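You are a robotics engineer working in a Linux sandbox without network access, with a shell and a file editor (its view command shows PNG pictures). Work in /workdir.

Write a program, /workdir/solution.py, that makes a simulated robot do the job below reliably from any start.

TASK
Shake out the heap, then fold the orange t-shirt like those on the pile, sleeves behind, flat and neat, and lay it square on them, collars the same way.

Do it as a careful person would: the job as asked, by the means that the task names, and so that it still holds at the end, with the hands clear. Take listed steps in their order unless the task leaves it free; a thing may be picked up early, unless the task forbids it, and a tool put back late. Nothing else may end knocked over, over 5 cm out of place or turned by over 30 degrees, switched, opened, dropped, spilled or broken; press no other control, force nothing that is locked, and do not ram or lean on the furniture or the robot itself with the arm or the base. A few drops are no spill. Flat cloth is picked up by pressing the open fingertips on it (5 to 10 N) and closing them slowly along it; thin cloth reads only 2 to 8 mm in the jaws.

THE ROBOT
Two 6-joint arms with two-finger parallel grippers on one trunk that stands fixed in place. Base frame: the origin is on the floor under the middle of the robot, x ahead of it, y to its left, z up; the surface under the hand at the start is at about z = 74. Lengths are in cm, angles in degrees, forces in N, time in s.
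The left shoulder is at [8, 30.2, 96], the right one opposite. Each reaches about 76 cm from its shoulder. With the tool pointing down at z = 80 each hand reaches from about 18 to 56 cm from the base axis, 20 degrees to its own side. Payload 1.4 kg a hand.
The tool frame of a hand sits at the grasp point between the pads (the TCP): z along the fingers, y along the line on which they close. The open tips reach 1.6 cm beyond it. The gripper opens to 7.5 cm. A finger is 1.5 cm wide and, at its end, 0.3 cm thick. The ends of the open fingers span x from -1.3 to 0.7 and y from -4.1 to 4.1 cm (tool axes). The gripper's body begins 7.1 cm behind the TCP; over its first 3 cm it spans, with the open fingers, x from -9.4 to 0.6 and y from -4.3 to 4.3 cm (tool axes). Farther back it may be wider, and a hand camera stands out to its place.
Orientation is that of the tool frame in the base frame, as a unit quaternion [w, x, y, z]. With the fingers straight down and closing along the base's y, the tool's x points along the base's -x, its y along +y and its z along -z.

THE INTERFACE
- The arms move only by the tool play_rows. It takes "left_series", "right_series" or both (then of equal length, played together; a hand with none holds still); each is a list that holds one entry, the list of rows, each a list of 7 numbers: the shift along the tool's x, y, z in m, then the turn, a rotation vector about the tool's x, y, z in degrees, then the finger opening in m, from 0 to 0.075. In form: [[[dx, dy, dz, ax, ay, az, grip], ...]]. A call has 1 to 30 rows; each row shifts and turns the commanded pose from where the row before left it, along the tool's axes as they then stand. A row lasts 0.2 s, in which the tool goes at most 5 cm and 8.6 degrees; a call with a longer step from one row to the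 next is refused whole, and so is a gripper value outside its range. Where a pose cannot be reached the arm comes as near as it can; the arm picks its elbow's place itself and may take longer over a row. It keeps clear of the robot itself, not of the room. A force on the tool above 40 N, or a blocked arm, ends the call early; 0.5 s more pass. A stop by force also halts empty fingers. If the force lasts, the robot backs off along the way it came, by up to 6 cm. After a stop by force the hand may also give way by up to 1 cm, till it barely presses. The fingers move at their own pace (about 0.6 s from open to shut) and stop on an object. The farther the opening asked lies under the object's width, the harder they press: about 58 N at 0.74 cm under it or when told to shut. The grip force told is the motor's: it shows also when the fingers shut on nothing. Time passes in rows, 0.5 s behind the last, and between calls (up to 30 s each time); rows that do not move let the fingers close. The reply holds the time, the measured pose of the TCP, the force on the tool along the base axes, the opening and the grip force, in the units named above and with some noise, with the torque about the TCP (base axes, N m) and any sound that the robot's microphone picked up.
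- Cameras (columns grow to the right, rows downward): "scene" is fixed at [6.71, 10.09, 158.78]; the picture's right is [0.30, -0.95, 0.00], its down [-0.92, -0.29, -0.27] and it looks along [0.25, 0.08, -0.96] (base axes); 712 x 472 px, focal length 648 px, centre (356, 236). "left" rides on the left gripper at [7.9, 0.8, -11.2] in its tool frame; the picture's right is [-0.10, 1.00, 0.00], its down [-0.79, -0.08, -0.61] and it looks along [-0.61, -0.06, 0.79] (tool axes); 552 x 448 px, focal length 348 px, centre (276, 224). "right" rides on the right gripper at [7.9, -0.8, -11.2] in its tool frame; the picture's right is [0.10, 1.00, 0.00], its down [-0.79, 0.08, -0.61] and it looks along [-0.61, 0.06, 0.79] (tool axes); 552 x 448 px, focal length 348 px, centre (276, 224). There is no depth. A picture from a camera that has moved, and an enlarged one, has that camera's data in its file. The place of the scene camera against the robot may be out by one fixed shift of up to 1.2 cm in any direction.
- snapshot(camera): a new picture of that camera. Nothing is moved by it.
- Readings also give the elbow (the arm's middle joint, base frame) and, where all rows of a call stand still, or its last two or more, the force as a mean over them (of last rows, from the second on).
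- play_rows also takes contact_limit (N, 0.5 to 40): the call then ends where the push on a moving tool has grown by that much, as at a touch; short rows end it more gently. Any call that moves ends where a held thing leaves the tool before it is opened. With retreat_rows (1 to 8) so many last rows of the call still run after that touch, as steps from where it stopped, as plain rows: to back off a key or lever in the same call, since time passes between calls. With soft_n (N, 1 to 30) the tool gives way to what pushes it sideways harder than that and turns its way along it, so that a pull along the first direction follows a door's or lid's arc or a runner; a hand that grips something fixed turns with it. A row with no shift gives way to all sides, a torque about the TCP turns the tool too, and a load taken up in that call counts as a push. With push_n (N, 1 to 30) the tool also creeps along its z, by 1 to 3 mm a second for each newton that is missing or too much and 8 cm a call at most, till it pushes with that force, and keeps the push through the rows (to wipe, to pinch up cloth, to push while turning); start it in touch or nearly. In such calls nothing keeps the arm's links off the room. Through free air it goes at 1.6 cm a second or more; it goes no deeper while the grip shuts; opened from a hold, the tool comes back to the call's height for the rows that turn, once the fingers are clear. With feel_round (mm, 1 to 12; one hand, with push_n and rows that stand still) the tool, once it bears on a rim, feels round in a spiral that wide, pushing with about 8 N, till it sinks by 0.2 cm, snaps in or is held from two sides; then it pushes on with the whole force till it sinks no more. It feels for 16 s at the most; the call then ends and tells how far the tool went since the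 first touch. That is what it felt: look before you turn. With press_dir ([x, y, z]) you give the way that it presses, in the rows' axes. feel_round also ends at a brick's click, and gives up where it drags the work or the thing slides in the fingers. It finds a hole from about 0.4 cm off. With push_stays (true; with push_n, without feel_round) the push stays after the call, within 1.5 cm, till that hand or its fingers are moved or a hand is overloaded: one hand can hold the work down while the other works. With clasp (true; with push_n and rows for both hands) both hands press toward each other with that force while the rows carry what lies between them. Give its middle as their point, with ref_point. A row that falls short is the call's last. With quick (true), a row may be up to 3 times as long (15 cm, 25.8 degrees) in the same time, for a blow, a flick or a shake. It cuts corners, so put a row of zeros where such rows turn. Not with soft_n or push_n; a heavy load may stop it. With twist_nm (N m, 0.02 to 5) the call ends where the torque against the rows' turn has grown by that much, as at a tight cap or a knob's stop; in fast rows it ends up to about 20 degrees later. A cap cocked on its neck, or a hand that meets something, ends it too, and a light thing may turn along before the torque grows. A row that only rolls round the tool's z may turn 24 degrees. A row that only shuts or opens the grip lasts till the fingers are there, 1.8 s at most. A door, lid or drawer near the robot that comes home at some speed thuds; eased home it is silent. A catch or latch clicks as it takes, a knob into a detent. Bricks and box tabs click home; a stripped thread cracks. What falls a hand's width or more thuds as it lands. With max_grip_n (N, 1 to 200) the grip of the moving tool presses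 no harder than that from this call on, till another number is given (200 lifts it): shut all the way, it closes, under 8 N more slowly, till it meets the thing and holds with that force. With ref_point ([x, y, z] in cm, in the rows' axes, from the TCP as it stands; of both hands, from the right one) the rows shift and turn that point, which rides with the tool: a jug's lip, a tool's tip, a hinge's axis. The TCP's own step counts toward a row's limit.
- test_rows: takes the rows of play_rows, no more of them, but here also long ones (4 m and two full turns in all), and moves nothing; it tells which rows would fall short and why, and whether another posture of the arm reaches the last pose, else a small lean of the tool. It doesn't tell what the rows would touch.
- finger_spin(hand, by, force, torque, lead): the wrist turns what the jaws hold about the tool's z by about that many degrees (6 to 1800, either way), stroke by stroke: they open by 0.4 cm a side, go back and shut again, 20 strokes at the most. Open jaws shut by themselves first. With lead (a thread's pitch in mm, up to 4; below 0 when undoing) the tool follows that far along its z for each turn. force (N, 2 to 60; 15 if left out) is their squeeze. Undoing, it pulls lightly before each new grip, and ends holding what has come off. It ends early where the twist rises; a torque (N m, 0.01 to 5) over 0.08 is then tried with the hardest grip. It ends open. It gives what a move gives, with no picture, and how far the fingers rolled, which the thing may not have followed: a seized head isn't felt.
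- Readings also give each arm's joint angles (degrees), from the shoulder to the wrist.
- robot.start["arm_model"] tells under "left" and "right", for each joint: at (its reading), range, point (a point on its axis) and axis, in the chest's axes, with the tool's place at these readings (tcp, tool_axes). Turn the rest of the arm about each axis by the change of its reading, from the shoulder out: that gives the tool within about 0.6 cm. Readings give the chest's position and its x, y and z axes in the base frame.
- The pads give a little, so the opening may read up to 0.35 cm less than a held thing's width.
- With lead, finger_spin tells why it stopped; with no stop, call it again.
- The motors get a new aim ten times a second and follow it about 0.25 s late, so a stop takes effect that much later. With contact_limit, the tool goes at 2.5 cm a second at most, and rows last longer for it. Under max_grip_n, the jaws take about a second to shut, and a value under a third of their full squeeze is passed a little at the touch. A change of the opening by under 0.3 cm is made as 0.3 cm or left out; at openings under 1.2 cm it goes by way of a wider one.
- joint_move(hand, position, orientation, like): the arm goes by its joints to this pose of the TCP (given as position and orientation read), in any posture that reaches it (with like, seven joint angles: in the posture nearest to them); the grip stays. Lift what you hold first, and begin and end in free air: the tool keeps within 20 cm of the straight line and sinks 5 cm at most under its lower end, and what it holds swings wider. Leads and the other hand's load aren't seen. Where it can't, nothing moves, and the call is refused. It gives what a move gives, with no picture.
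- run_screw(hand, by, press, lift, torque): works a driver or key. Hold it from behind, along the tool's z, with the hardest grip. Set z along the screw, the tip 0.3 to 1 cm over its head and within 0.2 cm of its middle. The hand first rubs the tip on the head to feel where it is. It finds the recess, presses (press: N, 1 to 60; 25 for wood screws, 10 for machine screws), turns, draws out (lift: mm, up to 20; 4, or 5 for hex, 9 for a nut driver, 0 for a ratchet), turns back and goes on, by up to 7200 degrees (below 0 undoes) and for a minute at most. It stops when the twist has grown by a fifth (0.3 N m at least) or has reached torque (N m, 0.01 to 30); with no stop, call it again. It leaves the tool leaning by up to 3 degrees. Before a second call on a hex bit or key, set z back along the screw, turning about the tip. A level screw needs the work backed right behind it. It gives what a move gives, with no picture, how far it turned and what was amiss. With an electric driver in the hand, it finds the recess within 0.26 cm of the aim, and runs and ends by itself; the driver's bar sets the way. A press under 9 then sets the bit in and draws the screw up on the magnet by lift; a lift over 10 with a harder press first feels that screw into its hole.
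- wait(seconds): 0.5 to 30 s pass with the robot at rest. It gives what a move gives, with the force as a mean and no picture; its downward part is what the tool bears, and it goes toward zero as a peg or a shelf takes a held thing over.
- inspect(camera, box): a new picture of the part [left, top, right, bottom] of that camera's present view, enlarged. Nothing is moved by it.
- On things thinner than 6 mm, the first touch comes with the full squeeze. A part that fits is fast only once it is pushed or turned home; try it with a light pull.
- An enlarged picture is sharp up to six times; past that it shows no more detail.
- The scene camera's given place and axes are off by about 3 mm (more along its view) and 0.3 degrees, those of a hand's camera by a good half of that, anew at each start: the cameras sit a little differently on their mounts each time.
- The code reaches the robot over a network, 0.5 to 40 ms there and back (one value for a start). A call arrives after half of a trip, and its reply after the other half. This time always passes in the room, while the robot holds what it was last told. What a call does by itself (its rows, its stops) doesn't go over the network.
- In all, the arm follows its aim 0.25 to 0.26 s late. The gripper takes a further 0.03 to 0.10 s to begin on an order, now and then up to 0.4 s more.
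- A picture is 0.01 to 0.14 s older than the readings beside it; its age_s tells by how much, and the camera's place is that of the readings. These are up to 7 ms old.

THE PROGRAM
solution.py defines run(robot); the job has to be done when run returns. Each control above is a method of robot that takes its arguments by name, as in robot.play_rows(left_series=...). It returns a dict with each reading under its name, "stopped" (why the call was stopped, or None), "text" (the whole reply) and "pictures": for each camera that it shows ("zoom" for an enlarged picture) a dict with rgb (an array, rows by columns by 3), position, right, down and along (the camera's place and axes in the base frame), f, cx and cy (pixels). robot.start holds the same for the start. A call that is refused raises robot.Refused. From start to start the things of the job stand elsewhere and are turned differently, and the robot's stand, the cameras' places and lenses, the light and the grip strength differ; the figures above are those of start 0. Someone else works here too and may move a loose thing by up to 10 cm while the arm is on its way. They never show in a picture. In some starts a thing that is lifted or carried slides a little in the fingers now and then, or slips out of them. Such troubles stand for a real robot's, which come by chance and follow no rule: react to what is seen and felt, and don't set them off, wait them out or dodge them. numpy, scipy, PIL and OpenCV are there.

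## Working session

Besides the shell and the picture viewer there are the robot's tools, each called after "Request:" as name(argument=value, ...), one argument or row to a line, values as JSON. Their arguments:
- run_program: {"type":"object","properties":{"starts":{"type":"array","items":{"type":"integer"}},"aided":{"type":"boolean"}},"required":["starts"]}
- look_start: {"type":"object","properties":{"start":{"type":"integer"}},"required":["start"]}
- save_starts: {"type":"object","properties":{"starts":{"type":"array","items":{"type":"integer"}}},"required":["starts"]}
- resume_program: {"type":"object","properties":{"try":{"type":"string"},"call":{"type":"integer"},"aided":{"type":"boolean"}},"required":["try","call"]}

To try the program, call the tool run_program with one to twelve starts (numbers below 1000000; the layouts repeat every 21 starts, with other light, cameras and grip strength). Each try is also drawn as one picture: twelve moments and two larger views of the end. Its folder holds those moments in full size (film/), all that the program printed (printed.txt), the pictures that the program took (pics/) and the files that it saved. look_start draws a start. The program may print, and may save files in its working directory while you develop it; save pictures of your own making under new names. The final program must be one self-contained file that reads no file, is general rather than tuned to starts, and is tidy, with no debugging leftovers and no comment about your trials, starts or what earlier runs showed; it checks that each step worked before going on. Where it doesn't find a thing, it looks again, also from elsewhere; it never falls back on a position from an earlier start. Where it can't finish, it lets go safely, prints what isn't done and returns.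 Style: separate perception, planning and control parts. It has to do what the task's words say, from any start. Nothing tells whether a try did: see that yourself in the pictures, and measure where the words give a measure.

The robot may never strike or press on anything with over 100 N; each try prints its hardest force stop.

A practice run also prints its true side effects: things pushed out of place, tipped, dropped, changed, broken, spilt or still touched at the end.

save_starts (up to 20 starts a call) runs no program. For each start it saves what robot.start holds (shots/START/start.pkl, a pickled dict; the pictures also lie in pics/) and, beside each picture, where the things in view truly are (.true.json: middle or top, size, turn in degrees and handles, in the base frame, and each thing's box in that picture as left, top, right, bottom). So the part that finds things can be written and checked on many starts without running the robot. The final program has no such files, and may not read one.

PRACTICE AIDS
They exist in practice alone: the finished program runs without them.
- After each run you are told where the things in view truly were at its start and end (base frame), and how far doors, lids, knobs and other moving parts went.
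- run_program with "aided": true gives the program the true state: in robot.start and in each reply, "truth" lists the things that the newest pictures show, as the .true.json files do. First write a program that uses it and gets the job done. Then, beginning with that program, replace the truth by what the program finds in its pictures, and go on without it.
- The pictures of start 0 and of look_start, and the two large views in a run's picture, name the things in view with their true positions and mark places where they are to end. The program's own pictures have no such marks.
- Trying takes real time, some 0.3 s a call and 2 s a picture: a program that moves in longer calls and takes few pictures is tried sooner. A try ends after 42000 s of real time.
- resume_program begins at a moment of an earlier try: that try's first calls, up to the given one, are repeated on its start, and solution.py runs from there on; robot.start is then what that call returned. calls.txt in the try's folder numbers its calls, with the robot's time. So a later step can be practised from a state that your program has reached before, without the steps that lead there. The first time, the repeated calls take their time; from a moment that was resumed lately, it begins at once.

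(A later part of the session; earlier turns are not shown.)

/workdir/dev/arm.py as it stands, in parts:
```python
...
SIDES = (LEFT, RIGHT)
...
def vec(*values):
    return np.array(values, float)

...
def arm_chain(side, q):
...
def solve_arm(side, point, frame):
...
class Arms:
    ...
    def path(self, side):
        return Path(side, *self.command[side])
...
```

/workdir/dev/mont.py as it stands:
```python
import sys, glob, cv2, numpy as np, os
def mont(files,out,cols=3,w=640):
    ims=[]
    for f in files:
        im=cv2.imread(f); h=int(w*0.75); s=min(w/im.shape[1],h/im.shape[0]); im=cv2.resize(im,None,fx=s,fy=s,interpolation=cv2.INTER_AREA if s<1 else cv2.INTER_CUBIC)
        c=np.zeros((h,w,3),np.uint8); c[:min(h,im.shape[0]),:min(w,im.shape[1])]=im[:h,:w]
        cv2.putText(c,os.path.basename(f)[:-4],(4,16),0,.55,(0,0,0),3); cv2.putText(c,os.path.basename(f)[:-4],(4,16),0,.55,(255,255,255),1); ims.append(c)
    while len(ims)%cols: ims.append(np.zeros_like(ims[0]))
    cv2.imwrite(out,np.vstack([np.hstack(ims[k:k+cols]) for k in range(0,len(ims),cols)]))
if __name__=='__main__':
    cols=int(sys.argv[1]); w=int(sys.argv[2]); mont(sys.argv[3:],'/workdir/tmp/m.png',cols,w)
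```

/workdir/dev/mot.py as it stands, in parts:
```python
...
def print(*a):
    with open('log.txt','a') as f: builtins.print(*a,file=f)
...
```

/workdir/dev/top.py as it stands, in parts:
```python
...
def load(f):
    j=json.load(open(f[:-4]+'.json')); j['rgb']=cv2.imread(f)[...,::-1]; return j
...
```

Request:
run_program(
  starts=[2,26,16,4,21,10,7,11,18,29,31,12],
  aided=true,
)

```text
start 2: the program ran to its end; ended at 36 s after 28 calls; force stops 0; side effects: none; picture: runs/030_start2/film.png
truly, at the start (base frame, cm): orange t-shirt middle [32.4, 16.4, 78.6], its own corners (two of the hem, then the upper outer ends) [[42.2, 12.1, 74.2], [39.0, 14.0, 74.1], [42.0, 20.3, 77.0], [41.9, 18.9, 74.4]], the middle of its top edge [26.6, 18.5, 81.9], 12% lying open; folded orange t-shirt middle [50.0, -36.1, 77.9], turned -95.0 degrees; folded orange t-shirt middle [49.5, -35.5, 76.0], turned -98.0 degrees; shirt board middle [49.9, -35.9, 74.5], turned -96.0 degrees
truly, at the end (base frame, cm): orange t-shirt middle [32.4, 16.4, 78.6], its own corners (two of the hem, then the upper outer ends) [[42.2, 12.1, 74.2], [39.0, 14.0, 74.1], [42.0, 20.3, 77.0], [41.9, 18.9, 74.4]], the middle of its top edge [26.5, 18.5, 81.9], 12% lying open; folded orange t-shirt middle [50.0, -36.1, 77.9], turned -95.0 degrees; folded orange t-shirt middle [49.5, -35.5, 76.0], turned -98.0 degrees; shirt board middle [49.9, -35.9, 74.5], turned -96.0 degrees

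start 26: the program ran to its end; ended at 37 s after 28 calls; force stops 0; side effects: none; picture: runs/030_start26/film.png
truly, at the start (base frame, cm): orange t-shirt middle [27.6, 20.5, 78.1], its own corners (two of the hem, then the upper outer ends) [[37.1, 21.8, 74.9], [26.8, 18.3, 74.1], [36.3, 31.2, 74.8], [35.2, 14.1, 74.1]], the middle of its top edge [17.0, 23.9, 74.4], 12% lying open; folded orange t-shirt middle [46.4, -31.7, 77.9], turned -77.0 degrees; folded orange t-shirt middle [45.7, -31.3, 76.0], turned -79.0 degrees; shirt board middle [46.2, -31.5, 74.5], turned -78.0 degrees
truly, at the end (base frame, cm): orange t-shirt middle [27.6, 20.5, 78.1], its own corners (two of the hem, then the upper outer ends) [[37.1, 21.8, 74.9], [26.8, 18.3, 74.1], [36.3, 31.2, 74.8], [35.2, 14.1, 74.1]], the middle of its top edge [17.0, 23.9, 74.4], 12% lying open; folded orange t-shirt middle [46.4, -31.7, 77.9], turned -77.0 degrees; folded orange t-shirt middle [45.7, -31.3, 76.0], turned -79.0 degrees; shirt board middle [46.2, -31.5, 74.5], turned -78.0 degrees

start 16: the program ran to its end; ended at 36 s after 28 calls; force stops 0; side effects: none; picture: runs/030_start16/film.png
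truly, at the start (base frame, cm): orange t-shirt middle [32.6, 15.5, 78.1], its own corners (two of the hem, then the upper outer ends) [[42.1, 16.8, 74.9], [31.8, 13.3, 74.1], [41.3, 26.2, 74.8], [40.2, 9.1, 74.1]], the middle of its top edge [22.0, 18.9, 74.4], 12% lying open; folded orange t-shirt middle [50.0, -31.1, 77.9], turned -70.0 degrees; folded orange t-shirt middle [49.2, -30.8, 76.0], turned -73.0 degrees; shirt board middle [49.7, -30.9, 74.5], turned -71.0 degrees
truly, at the end (base frame, cm): orange t-shirt middle [32.6, 15.5, 78.1], its own corners (two of the hem, then the upper outer ends) [[42.1, 16.8, 74.9], [31.8, 13.3, 74.1], [41.3, 26.2, 74.8], [40.2, 9.1, 74.1]], the middle of its top edge [22.0, 18.9, 74.4], 12% lying open; folded orange t-shirt middle [50.0, -31.1, 77.9], turned -70.0 degrees; folded orange t-shirt middle [49.2, -30.8, 76.0], turned -73.0 degrees; shirt board middle [49.7, -30.9, 74.5], turned -71.0 degrees

start 4: the program ran to its end; ended at 36 s after 28 calls; force stops 0; side effects: none; picture: runs/030_start4/film.png
truly, at the start (base frame, cm): orange t-shirt middle [32.4, 16.4, 78.6], its own corners (two of the hem, then the upper outer ends) [[42.2, 12.1, 74.2], [39.0, 14.0, 74.1], [42.0, 20.3, 77.0], [41.9, 18.9, 74.4]], the middle of its top edge [26.6, 18.5, 81.9], 12% lying open
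truly, at the end (base frame, cm): orange t-shirt middle [32.4, 16.4, 78.6], its own corners (two of the hem, then the upper outer ends) [[42.2, 12.1, 74.2], [39.0, 14.0, 74.1], [42.0, 20.3, 77.0], [41.9, 18.9, 74.4]], the middle of its top edge [26.6, 18.5, 81.9], 12% lying open; folded orange t-shirt middle [47.5, -36.3, 77.9], turned -104.0 degrees; folded orange t-shirt middle [47.0, -35.6, 76.0], turned -107.0 degrees; shirt board middle [47.4, -36.0, 74.5], turned -106.0 degrees

start 21: the program ran to its end; ended at 36 s after 28 calls; force stops 0; side effects: none; picture: runs/030_start21/film.png
truly, at the start (base frame, cm): orange t-shirt middle [32.4, 16.3, 78.6], its own corners (two of the hem, then the upper outer ends) [[42.2, 12.1, 74.2], [39.0, 14.0, 74.1], [42.0, 20.3, 77.0], [41.9, 18.9, 74.4]], the middle of its top edge [26.6, 18.4, 81.9], 12% lying open
truly, at the end (base frame, cm): orange t-shirt middle [32.3, 16.3, 78.5], its own corners (two of the hem, then the upper outer ends) [[42.2, 12.1, 74.2], [39.0, 14.0, 74.1], [42.0, 20.3, 77.0], [41.9, 18.9, 74.4]], the middle of its top edge [26.3, 18.5, 81.7], 12% lying open; folded orange t-shirt middle [47.3, -39.5, 77.9], turned -107.0 degrees; folded orange t-shirt middle [46.9, -38.8, 76.0], turned -109.0 degrees; shirt board middle [47.2, -39.2, 74.5], turned -108.0 degrees

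start 10: the program ran to its end; ended at 36 s after 28 calls; force stops 0; side effects: none; picture: runs/030_start10/film.png
truly, at the start (base frame, cm): orange t-shirt middle [37.6, 20.5, 78.1], its own corners (two of the hem, then the upper outer ends) [[47.1, 21.8, 74.9], [36.8, 18.3, 74.1], [46.3, 31.2, 74.8], [45.2, 14.1, 74.1]], the middle of its top edge [27.0, 23.9, 74.4], 12% lying open; folded orange t-shirt middle [58.8, -26.4, 77.9], turned -70.0 degrees; folded orange t-shirt middle [58.1, -26.1, 76.0], turned -72.0 degrees; shirt board middle [58.6, -26.3, 74.5], turned -71.0 degrees
truly, at the end (base frame, cm): orange t-shirt middle [37.6, 20.5, 78.1], its own corners (two of the hem, then the upper outer ends) [[47.1, 21.8, 74.9], [36.8, 18.3, 74.1], [46.3, 31.2, 74.8], [45.2, 14.1, 74.1]], the middle of its top edge [27.0, 23.9, 74.4], 12% lying open; folded orange t-shirt middle [58.8, -26.4, 77.9], turned -70.0 degrees; folded orange t-shirt middle [58.1, -26.1, 76.0], turned -72.0 degrees; shirt board middle [58.6, -26.3, 74.5], turned -71.0 degrees

start 7: the program ran to its end; ended at 36 s after 28 calls; force stops 0; side effects: none; picture: runs/030_start7/film.png
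truly, at the start (base frame, cm): orange t-shirt middle [27.6, 20.5, 78.1], its own corners (two of the hem, then the upper outer ends) [[37.1, 21.8, 74.9], [26.8, 18.3, 74.1], [36.3, 31.2, 74.8], [35.2, 14.1, 74.1]], the middle of its top edge [17.0, 23.9, 74.4], 12% lying open; folded orange t-shirt middle [40.9, -32.3, 77.9], turned -88.0 degrees; folded orange t-shirt middle [40.3, -31.7, 76.0], turned -91.0 degrees; shirt board middle [40.8, -32.0, 74.5], turned -89.0 degrees
truly, at the end (base frame, cm): orange t-shirt middle [27.6, 20.5, 78.1], its own corners (two of the hem, then the upper outer ends) [[37.1, 21.8, 74.9], [26.8, 18.3, 74.1], [36.3, 31.2, 74.8], [35.2, 14.1, 74.1]], the middle of its top edge [17.0, 23.9, 74.4], 12% lying open; folded orange t-shirt middle [40.9, -32.3, 77.9], turned -88.0 degrees; folded orange t-shirt middle [40.3, -31.7, 76.0], turned -91.0 degrees; shirt board middle [40.8, -32.0, 74.5], turned -89.0 degrees

start 11: the program ran to its end; ended at 37 s after 28 calls; force stops 0; side effects: none; picture: runs/030_start11/film.png
truly, at the start (base frame, cm): orange t-shirt middle [32.4, 16.3, 78.6], its own corners (two of the hem, then the upper outer ends) [[42.2, 12.1, 74.2], [39.0, 14.0, 74.1], [42.0, 20.3, 77.0], [41.9, 18.9, 74.4]], the middle of its top edge [26.6, 18.4, 81.9], 12% lying open; folded orange t-shirt middle [43.7, -33.5, 77.9], turned -98.0 degrees; folded orange t-shirt middle [43.1, -32.8, 76.0], turned -101.0 degrees
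truly, at the end (base frame, cm): orange t-shirt middle [32.4, 16.3, 78.6], its own corners (two of the hem, then the upper outer ends) [[42.2, 12.1, 74.2], [39.0, 14.0, 74.1], [42.0, 20.3, 77.0], [41.9, 18.9, 74.4]], the middle of its top edge [26.5, 18.5, 81.9], 12% lying open; folded orange t-shirt middle [43.7, -33.5, 77.9], turned -98.0 degrees; folded orange t-shirt middle [43.1, -32.8, 76.0], turned -101.0 degrees; shirt board middle [43.5, -33.2, 74.5], turned -99.0 degrees

start 18: the program ran to its end; ended at 36 s after 28 calls; force stops 0; side effects: none; picture: runs/030_start18/film.png
truly, at the start (base frame, cm): orange t-shirt middle [27.6, 15.5, 78.1], its own corners (two of the hem, then the upper outer ends) [[37.1, 16.8, 74.9], [26.8, 13.3, 74.1], [36.3, 26.2, 74.8], [35.2, 9.1, 74.1]], the middle of its top edge [17.0, 18.9, 74.4], 12% lying open
truly, at the end (base frame, cm): orange t-shirt middle [27.6, 15.5, 78.1], its own corners (two of the hem, then the upper outer ends) [[37.1, 16.8, 74.9], [26.8, 13.3, 74.1], [36.3, 26.2, 74.8], [35.2, 9.1, 74.1]], the middle of its top edge [17.0, 18.9, 74.4], 12% lying open; folded orange t-shirt middle [39.6, -36.6, 77.9], turned -77.0 degrees; folded orange t-shirt middle [38.8, -36.2, 76.0], turned -80.0 degrees; shirt board middle [39.4, -36.4, 74.5], turned -78.0 degrees

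start 29: the program ran to its end; ended at 35 s after 28 calls; force stops 0; side effects: none; picture: runs/030_start29/film.png
truly, at the start (base frame, cm): orange t-shirt middle [27.6, 20.5, 78.1], its own corners (two of the hem, then the upper outer ends) [[37.1, 21.8, 74.9], [26.8, 18.3, 74.1], [36.3, 31.2, 74.8], [35.2, 14.1, 74.1]], the middle of its top edge [17.0, 23.9, 74.4], 12% lying open; folded orange t-shirt middle [42.7, -32.8, 77.9], turned -85.0 degrees; folded orange t-shirt middle [42.1, -32.3, 76.0], turned -88.0 degrees; shirt board middle [42.6, -32.6, 74.5], turned -86.0 degrees
truly, at the end (base frame, cm): orange t-shirt middle [27.6, 20.5, 78.1], its own corners (two of the hem, then the upper outer ends) [[37.1, 21.8, 74.9], [26.8, 18.3, 74.1], [36.3, 31.2, 74.8], [35.2, 14.1, 74.1]], the middle of its top edge [17.0, 23.9, 74.4], 12% lying open; folded orange t-shirt middle [42.7, -32.8, 77.9], turned -85.0 degrees; folded orange t-shirt middle [42.1, -32.3, 76.0], turned -88.0 degrees; shirt board middle [42.6, -32.6, 74.5], turned -86.0 degrees

start 31: the program ran to its end; ended at 36 s after 28 calls; force stops 0; side effects: none; picture: runs/030_start31/film.png
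truly, at the start (base frame, cm): orange t-shirt middle [37.6, 20.5, 78.1], its own corners (two of the hem, then the upper outer ends) [[47.1, 21.8, 74.9], [36.8, 18.3, 74.1], [46.3, 31.2, 74.8], [45.2, 14.1, 74.1]], the middle of its top edge [27.0, 23.9, 74.4], 12% lying open; folded orange t-shirt middle [58.8, -26.4, 77.9], turned -70.0 degrees; folded orange t-shirt middle [58.1, -26.1, 76.0], turned -72.0 degrees; shirt board middle [58.6, -26.3, 74.5], turned -71.0 degrees
truly, at the end (base frame, cm): orange t-shirt middle [37.6, 20.5, 78.1], its own corners (two of the hem, then the upper outer ends) [[47.1, 21.8, 74.9], [36.8, 18.3, 74.1], [46.3, 31.2, 74.8], [45.2, 14.1, 74.1]], the middle of its top edge [27.0, 23.9, 74.4], 12% lying open; folded orange t-shirt middle [58.8, -26.4, 77.9], turned -70.0 degrees; folded orange t-shirt middle [58.1, -26.1, 76.0], turned -72.0 degrees; shirt board middle [58.6, -26.3, 74.5], turned -71.0 degrees

start 12: the program ran to its end; ended at 5 s after 10 calls; force stops 0; side effects: none; picture: runs/030_start12/film.png
truly, at the start (base frame, cm): orange t-shirt middle [41.1, -19.1, 78.1], its own corners (two of the hem, then the upper outer ends) [[48.7, -25.0, 74.9], [38.9, -20.1, 74.1], [54.8, -17.7, 74.8], [41.9, -29.1, 74.1]], the middle of its top edge [36.0, -9.2, 74.4], 12% lying open; folded orange t-shirt middle [20.4, -62.9, 77.9], turned -152.0 degrees
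truly, at the end (base frame, cm): orange t-shirt middle [41.1, -19.1, 78.1], its own corners (two of the hem, then the upper outer ends) [[48.7, -25.0, 74.9], [38.9, -20.1, 74.1], [54.8, -17.7, 74.8], [41.9, -29.1, 74.1]], the middle of its top edge [36.0, -9.2, 74.4], 12% lying open; folded orange t-shirt middle [20.4, -62.9, 77.9], turned -152.0 degrees; folded orange t-shirt middle [20.6, -62.1, 76.0], turned -154.0 degrees; shirt board middle [20.5, -62.7, 74.5], turned -153.0 degrees
```

```bash
cd /workdir && cat > tmp/stiff.py <<'EOF'
import sys,glob; sys.path.insert(0,'/workdir/dev')
from arm import *
np.set_printoptions(precision=2,linewidth=200)
def jac(side,q):
    c,F=arm_chain(side,q); J=np.zeros((6,6))
    for i in range(6):
        d=np.zeros(6); d[i]=.01; c2,F2=arm_chain(side,q+d)
        J[:3,i]=(c2[-1]-c[-1])/100/np.radians(.01); J[3:,i]=Rotation.from_matrix(F2@F.T).as_rotvec()/np.radians(.01)
    return J
rows=[]
for d in sorted(glob.glob('runs/030_*')):
    for tag,cmd,st in pickle.load(open(d+'/data.pkl','rb')):
        if cmd is None: continue
        for a in SIDES:
            qc,_=solve_arm(a,*cmd[a][:2]); w,x,y,z=st[a+'_orientation']; p=vec(*st[a+'_position']); F=Rotation.from_quat([x,y,z,w]).as_matrix()
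            qm,_=solve_arm(a,p,F); tau=jac(a,qm).T@np.r_[st[a+'_wrist_force'],st[a+'_ft_torque']]
            rows.append((d[-2:],tag,a,qm-qc,tau,p-cmd[a][0],vec(*st[a+'_wrist_force']),p))
for r in rows:
    if r[0]=='10' and r[1][:2] in('pr','ho'): print(r[1],r[2][0],'dq',r[3].round(1),'tau',r[4],'e',r[5].round(1),'F',r[6],r[7][2])
D=np.array([r[3] for r in rows]); T=np.array([r[4] for r in rows])
for i in range(6):
    k=np.polyfit(T[:,i],D[:,i],1); print(i,k,'res',np.std(D[:,i]-np.polyval(k,T[:,i])).round(2),'sd',D[:,i].std().round(2))
pickle.dump(rows,open('tmp/rows.pkl','wb'))
EOF
python3 tmp/stiff.py; ls runs/030_start2/pics | grep png | tr '\n' ' '
```

```text
home l dq [ 0.2 -0.5 -0.4  0.6  0.5  1. ] tau [ 0.02 -0.11 -0.11  0.08 -0.01  0.06] e [-0.2 -0.1  0.4] F [ 0.2 -0.2  0.8] 102.41
home r dq [-0.   0.5 -0.5 -1.  -0.4 -1.5] tau [-0.14 -0.12 -0.7  -0.56  0.07 -0.02] e [ 0.6  0.2 -0. ] F [2.3 0.3 0.9] 101.95
hover0 l dq [ 0.  -0.6 -0.1  2.1 -0.1  0.6] tau [ 0.06 -0.41 -0.43 -0.06 -0.07  0.06] e [-0.6 -0.3  0.5] F [0.9 0.  1.2] 78.58
hover0 r dq [ 0.2 -0.3 -0.9  2.6 -0.5  0.7] tau [ 0.29 -0.    0.17  0.19 -0.17  0.07] e [-0.5 -0.1  0.6] F [-1.   0.2  0.4] 78.71
press0 l dq [ 0.  -1.2 -0.4  0.4 -0.1  0.5] tau [ 0.04 -0.78 -0.32  0.19 -0.05  0.06] e [0.5 0.1 0.7] F [ 0.  -0.3  2.9] 76.31
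press0 r dq [ 0.2 -0.9 -0.9  0.8 -0.6  0.7] tau [ 0.35 -0.35  0.19  0.39 -0.18  0.11] e [0.1 0.7 0.9] F [-1.6 -0.2  1.7] 76.48
press0 l dq [ 0.  -2.6 -0.7  2.  -0.1  0.5] tau [ 0.01 -2.55 -0.79  0.7   0.21  0.01] e [0.5 0.1 1.6] F [-1.2 -0.6  9.6] 75.71
press0 r dq [ 0.2 -1.9 -1.1  1.9 -0.6  0.7] tau [ 0.16 -2.45 -0.76  0.66 -0.01  0.12] e [0.1 0.7 1.6] F [-1.3 -0.5  7.6] 75.73
press0 l dq [ 0.2 -4.7 -0.9  4.5  0.5  0.6] tau [ 0.4  -5.27 -1.31  1.56  0.33  0.13] e [0.5 0.2 2.9] F [-3.1 -3.  20. ] 75.54
press0 r dq [ 0.3 -3.8 -1.3  4.  -0.6  0.8] tau [ 0.21 -4.46 -0.84  1.66  0.05  0.15] e [0.1 0.7 3. ] F [-3.4 -2.6 14.8] 75.63
hover1 l dq [-0.2 -1.  -0.1  2.   0.3 -0.3] tau [-0.07 -0.44 -0.15  0.11 -0.   -0.06] e [-0.5  0.1  0.8] F [-0.3  0.2  1.2] 78.88
hover1 r dq [ 0.2 -0.4  0.8  1.9  0.7  1.3] tau [ 0.39  2.65  3.22  2.47 -0.12 -0.16] e [-0.9 -0.5 -0.1] F [-8.7 -4.9 -1.6] 77.86
press1 l dq [-0.2 -1.4 -0.2  0.6  0.4 -0.2] tau [ 0.2  -0.52  0.41  0.7  -0.12 -0.15] e [0.2 0.3 1.1] F [-2.4 -0.9  2.5] 76.71
press1 r dq [ 0.3 -1.2 -1.2  1.   0.6  0.5] tau [ 0.29 -0.87 -0.4   0.03 -0.03  0.07] e [0.4 0.4 1.6] F [-0.6  0.4  1.8] 77.13
press1 l dq [-0.2 -1.7 -0.4  1.2  0.4 -0.2] tau [-0.08 -1.42 -0.32  0.41 -0.04 -0.07] e [0.3 0.4 1.5] F [-1.6 -0.2  4. ] 75.56
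press1 r dq [ 0.3 -1.6 -0.8  1.   0.6  0.5] tau [ 0.62 -2.31 -0.95  0.22 -0.06  0.01] e [0.4 0.4 1.8] F [-1.7  0.3  5. ] 75.82
press1 l dq [-0.2 -3.4 -0.7  3.1  0.4 -0.2] tau [-0.04 -3.14 -0.31  1.25 -0.28 -0.16] e [0.3 0.4 2.9] F [-5.  -1.2  9.5] 75.46
press1 r dq [ 0.3 -3.  -1.2  2.8  0.6  0.4] tau [ 0.55 -4.14 -1.78  0.3   0.07  0.03] e [0.4 0.5 3.2] F [-2.3 -0.1  8.8] 75.74
hover2 l dq [ 0.  -0.2  0.5  0.6  0.8  1. ] tau [-0.01  2.63  3.01  2.37  0.05 -0.04] e [-0.4  0.2 -0. ] F [-9.8  1.1 -1.8] 78.07
hover2 r dq [ 0.3 -0.2 -0.7  1.5 -0.6 -1.8] tau [-0.01 -0.    0.04  0.09 -0.06  0.01] e [-0.4  0.1  0.6] F [0.  0.  0.2] 78.65
press2 l dq [-0.1 -1.  -1.7  1.5  0.8  0.8] tau [-0.07 -0.82 -0.35  0.09  0.07  0.06] e [0.6 0.2 1.7] F [-0.1  0.   1.8] 77.23
press2 r dq [ 0.3 -1.3 -0.8  0.7 -0.5 -0.5] tau [ 0.33 -0.66 -0.12  0.29 -0.21 -0.03] e [0.2 0.6 1.3] F [-0.9  0.1  1.9] 76.92
press2 l dq [ 0.  -1.1 -1.7  1.8  0.9  0.7] tau [ 0.11 -1.94 -0.95  0.06  0.01  0.03] e [0.5 0.1 1.7] F [ 0.2 -0.3  4. ] 75.8
press2 r dq [ 0.3 -1.3 -1.2  1.4 -0.5 -0.4] tau [ 0.52 -1.36 -0.25  0.58 -0.18 -0.06] e [0.3 0.6 1.6] F [-1.8 -0.1  3.9] 75.7
press2 l dq [-0.  -2.4 -2.3  3.7  0.9  0.7] tau [-0.08 -4.42 -2.5  -0.38  0.14  0.05] e [0.5 0.2 3.1] F [ 2.  -0.2  8.2] 75.7
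press2 r dq [ 0.3 -2.9 -1.5  3.3 -0.5 -0.4] tau [ 0.83 -2.78 -0.51  1.2  -0.29 -0.07] e [0.2 0.6 3. ] F [-3.5 -0.5  8. ] 75.64
home l dq [-0.1  0.6 -0.8  0.1  1.   1. ] tau [ 0.09 -0.21 -1.14 -0.87  0.03  0.  ] e [0.1 0.4 0.1] F [3.4 1.5 1.7] 102.11
home r dq [ 0.2  0.4 -0.7  0.2 -0.7 -0.9] tau [-0.01 -0.36 -1.12 -0.63 -0.08  0.02] e [0.1 0.3 0.1] F [2.7 1.1 2.4] 102.12
0 [0.45 0.06] res 0.25 sd 0.29
1 [ 0.7  -0.43] res 0.93 sd 1.5
2 [0.59 0.04] res 1.01 sd 1.19
3 [1.09 0.26] res 1.68 sd 1.9
4 [1.35 0.12] res 0.5 sd 0.53
5 [4.03 0.19] res 0.77 sd 0.86
000_left.png 000_right.png 000_scene.png 002_scene.png 003_left.png 004_right.png 005_zoom.png 006_zoom.png 008_left.png 009_right.png 010_scene.png 032_left.png 033_right.png 
```

```bash
cd /workdir
python3 dev/mont.py 5 400 runs/030_start{2,26,7,12}/pics/{002_scene,003_left,004_right,008_left,009_right}.png
```

```text
(no output)
```

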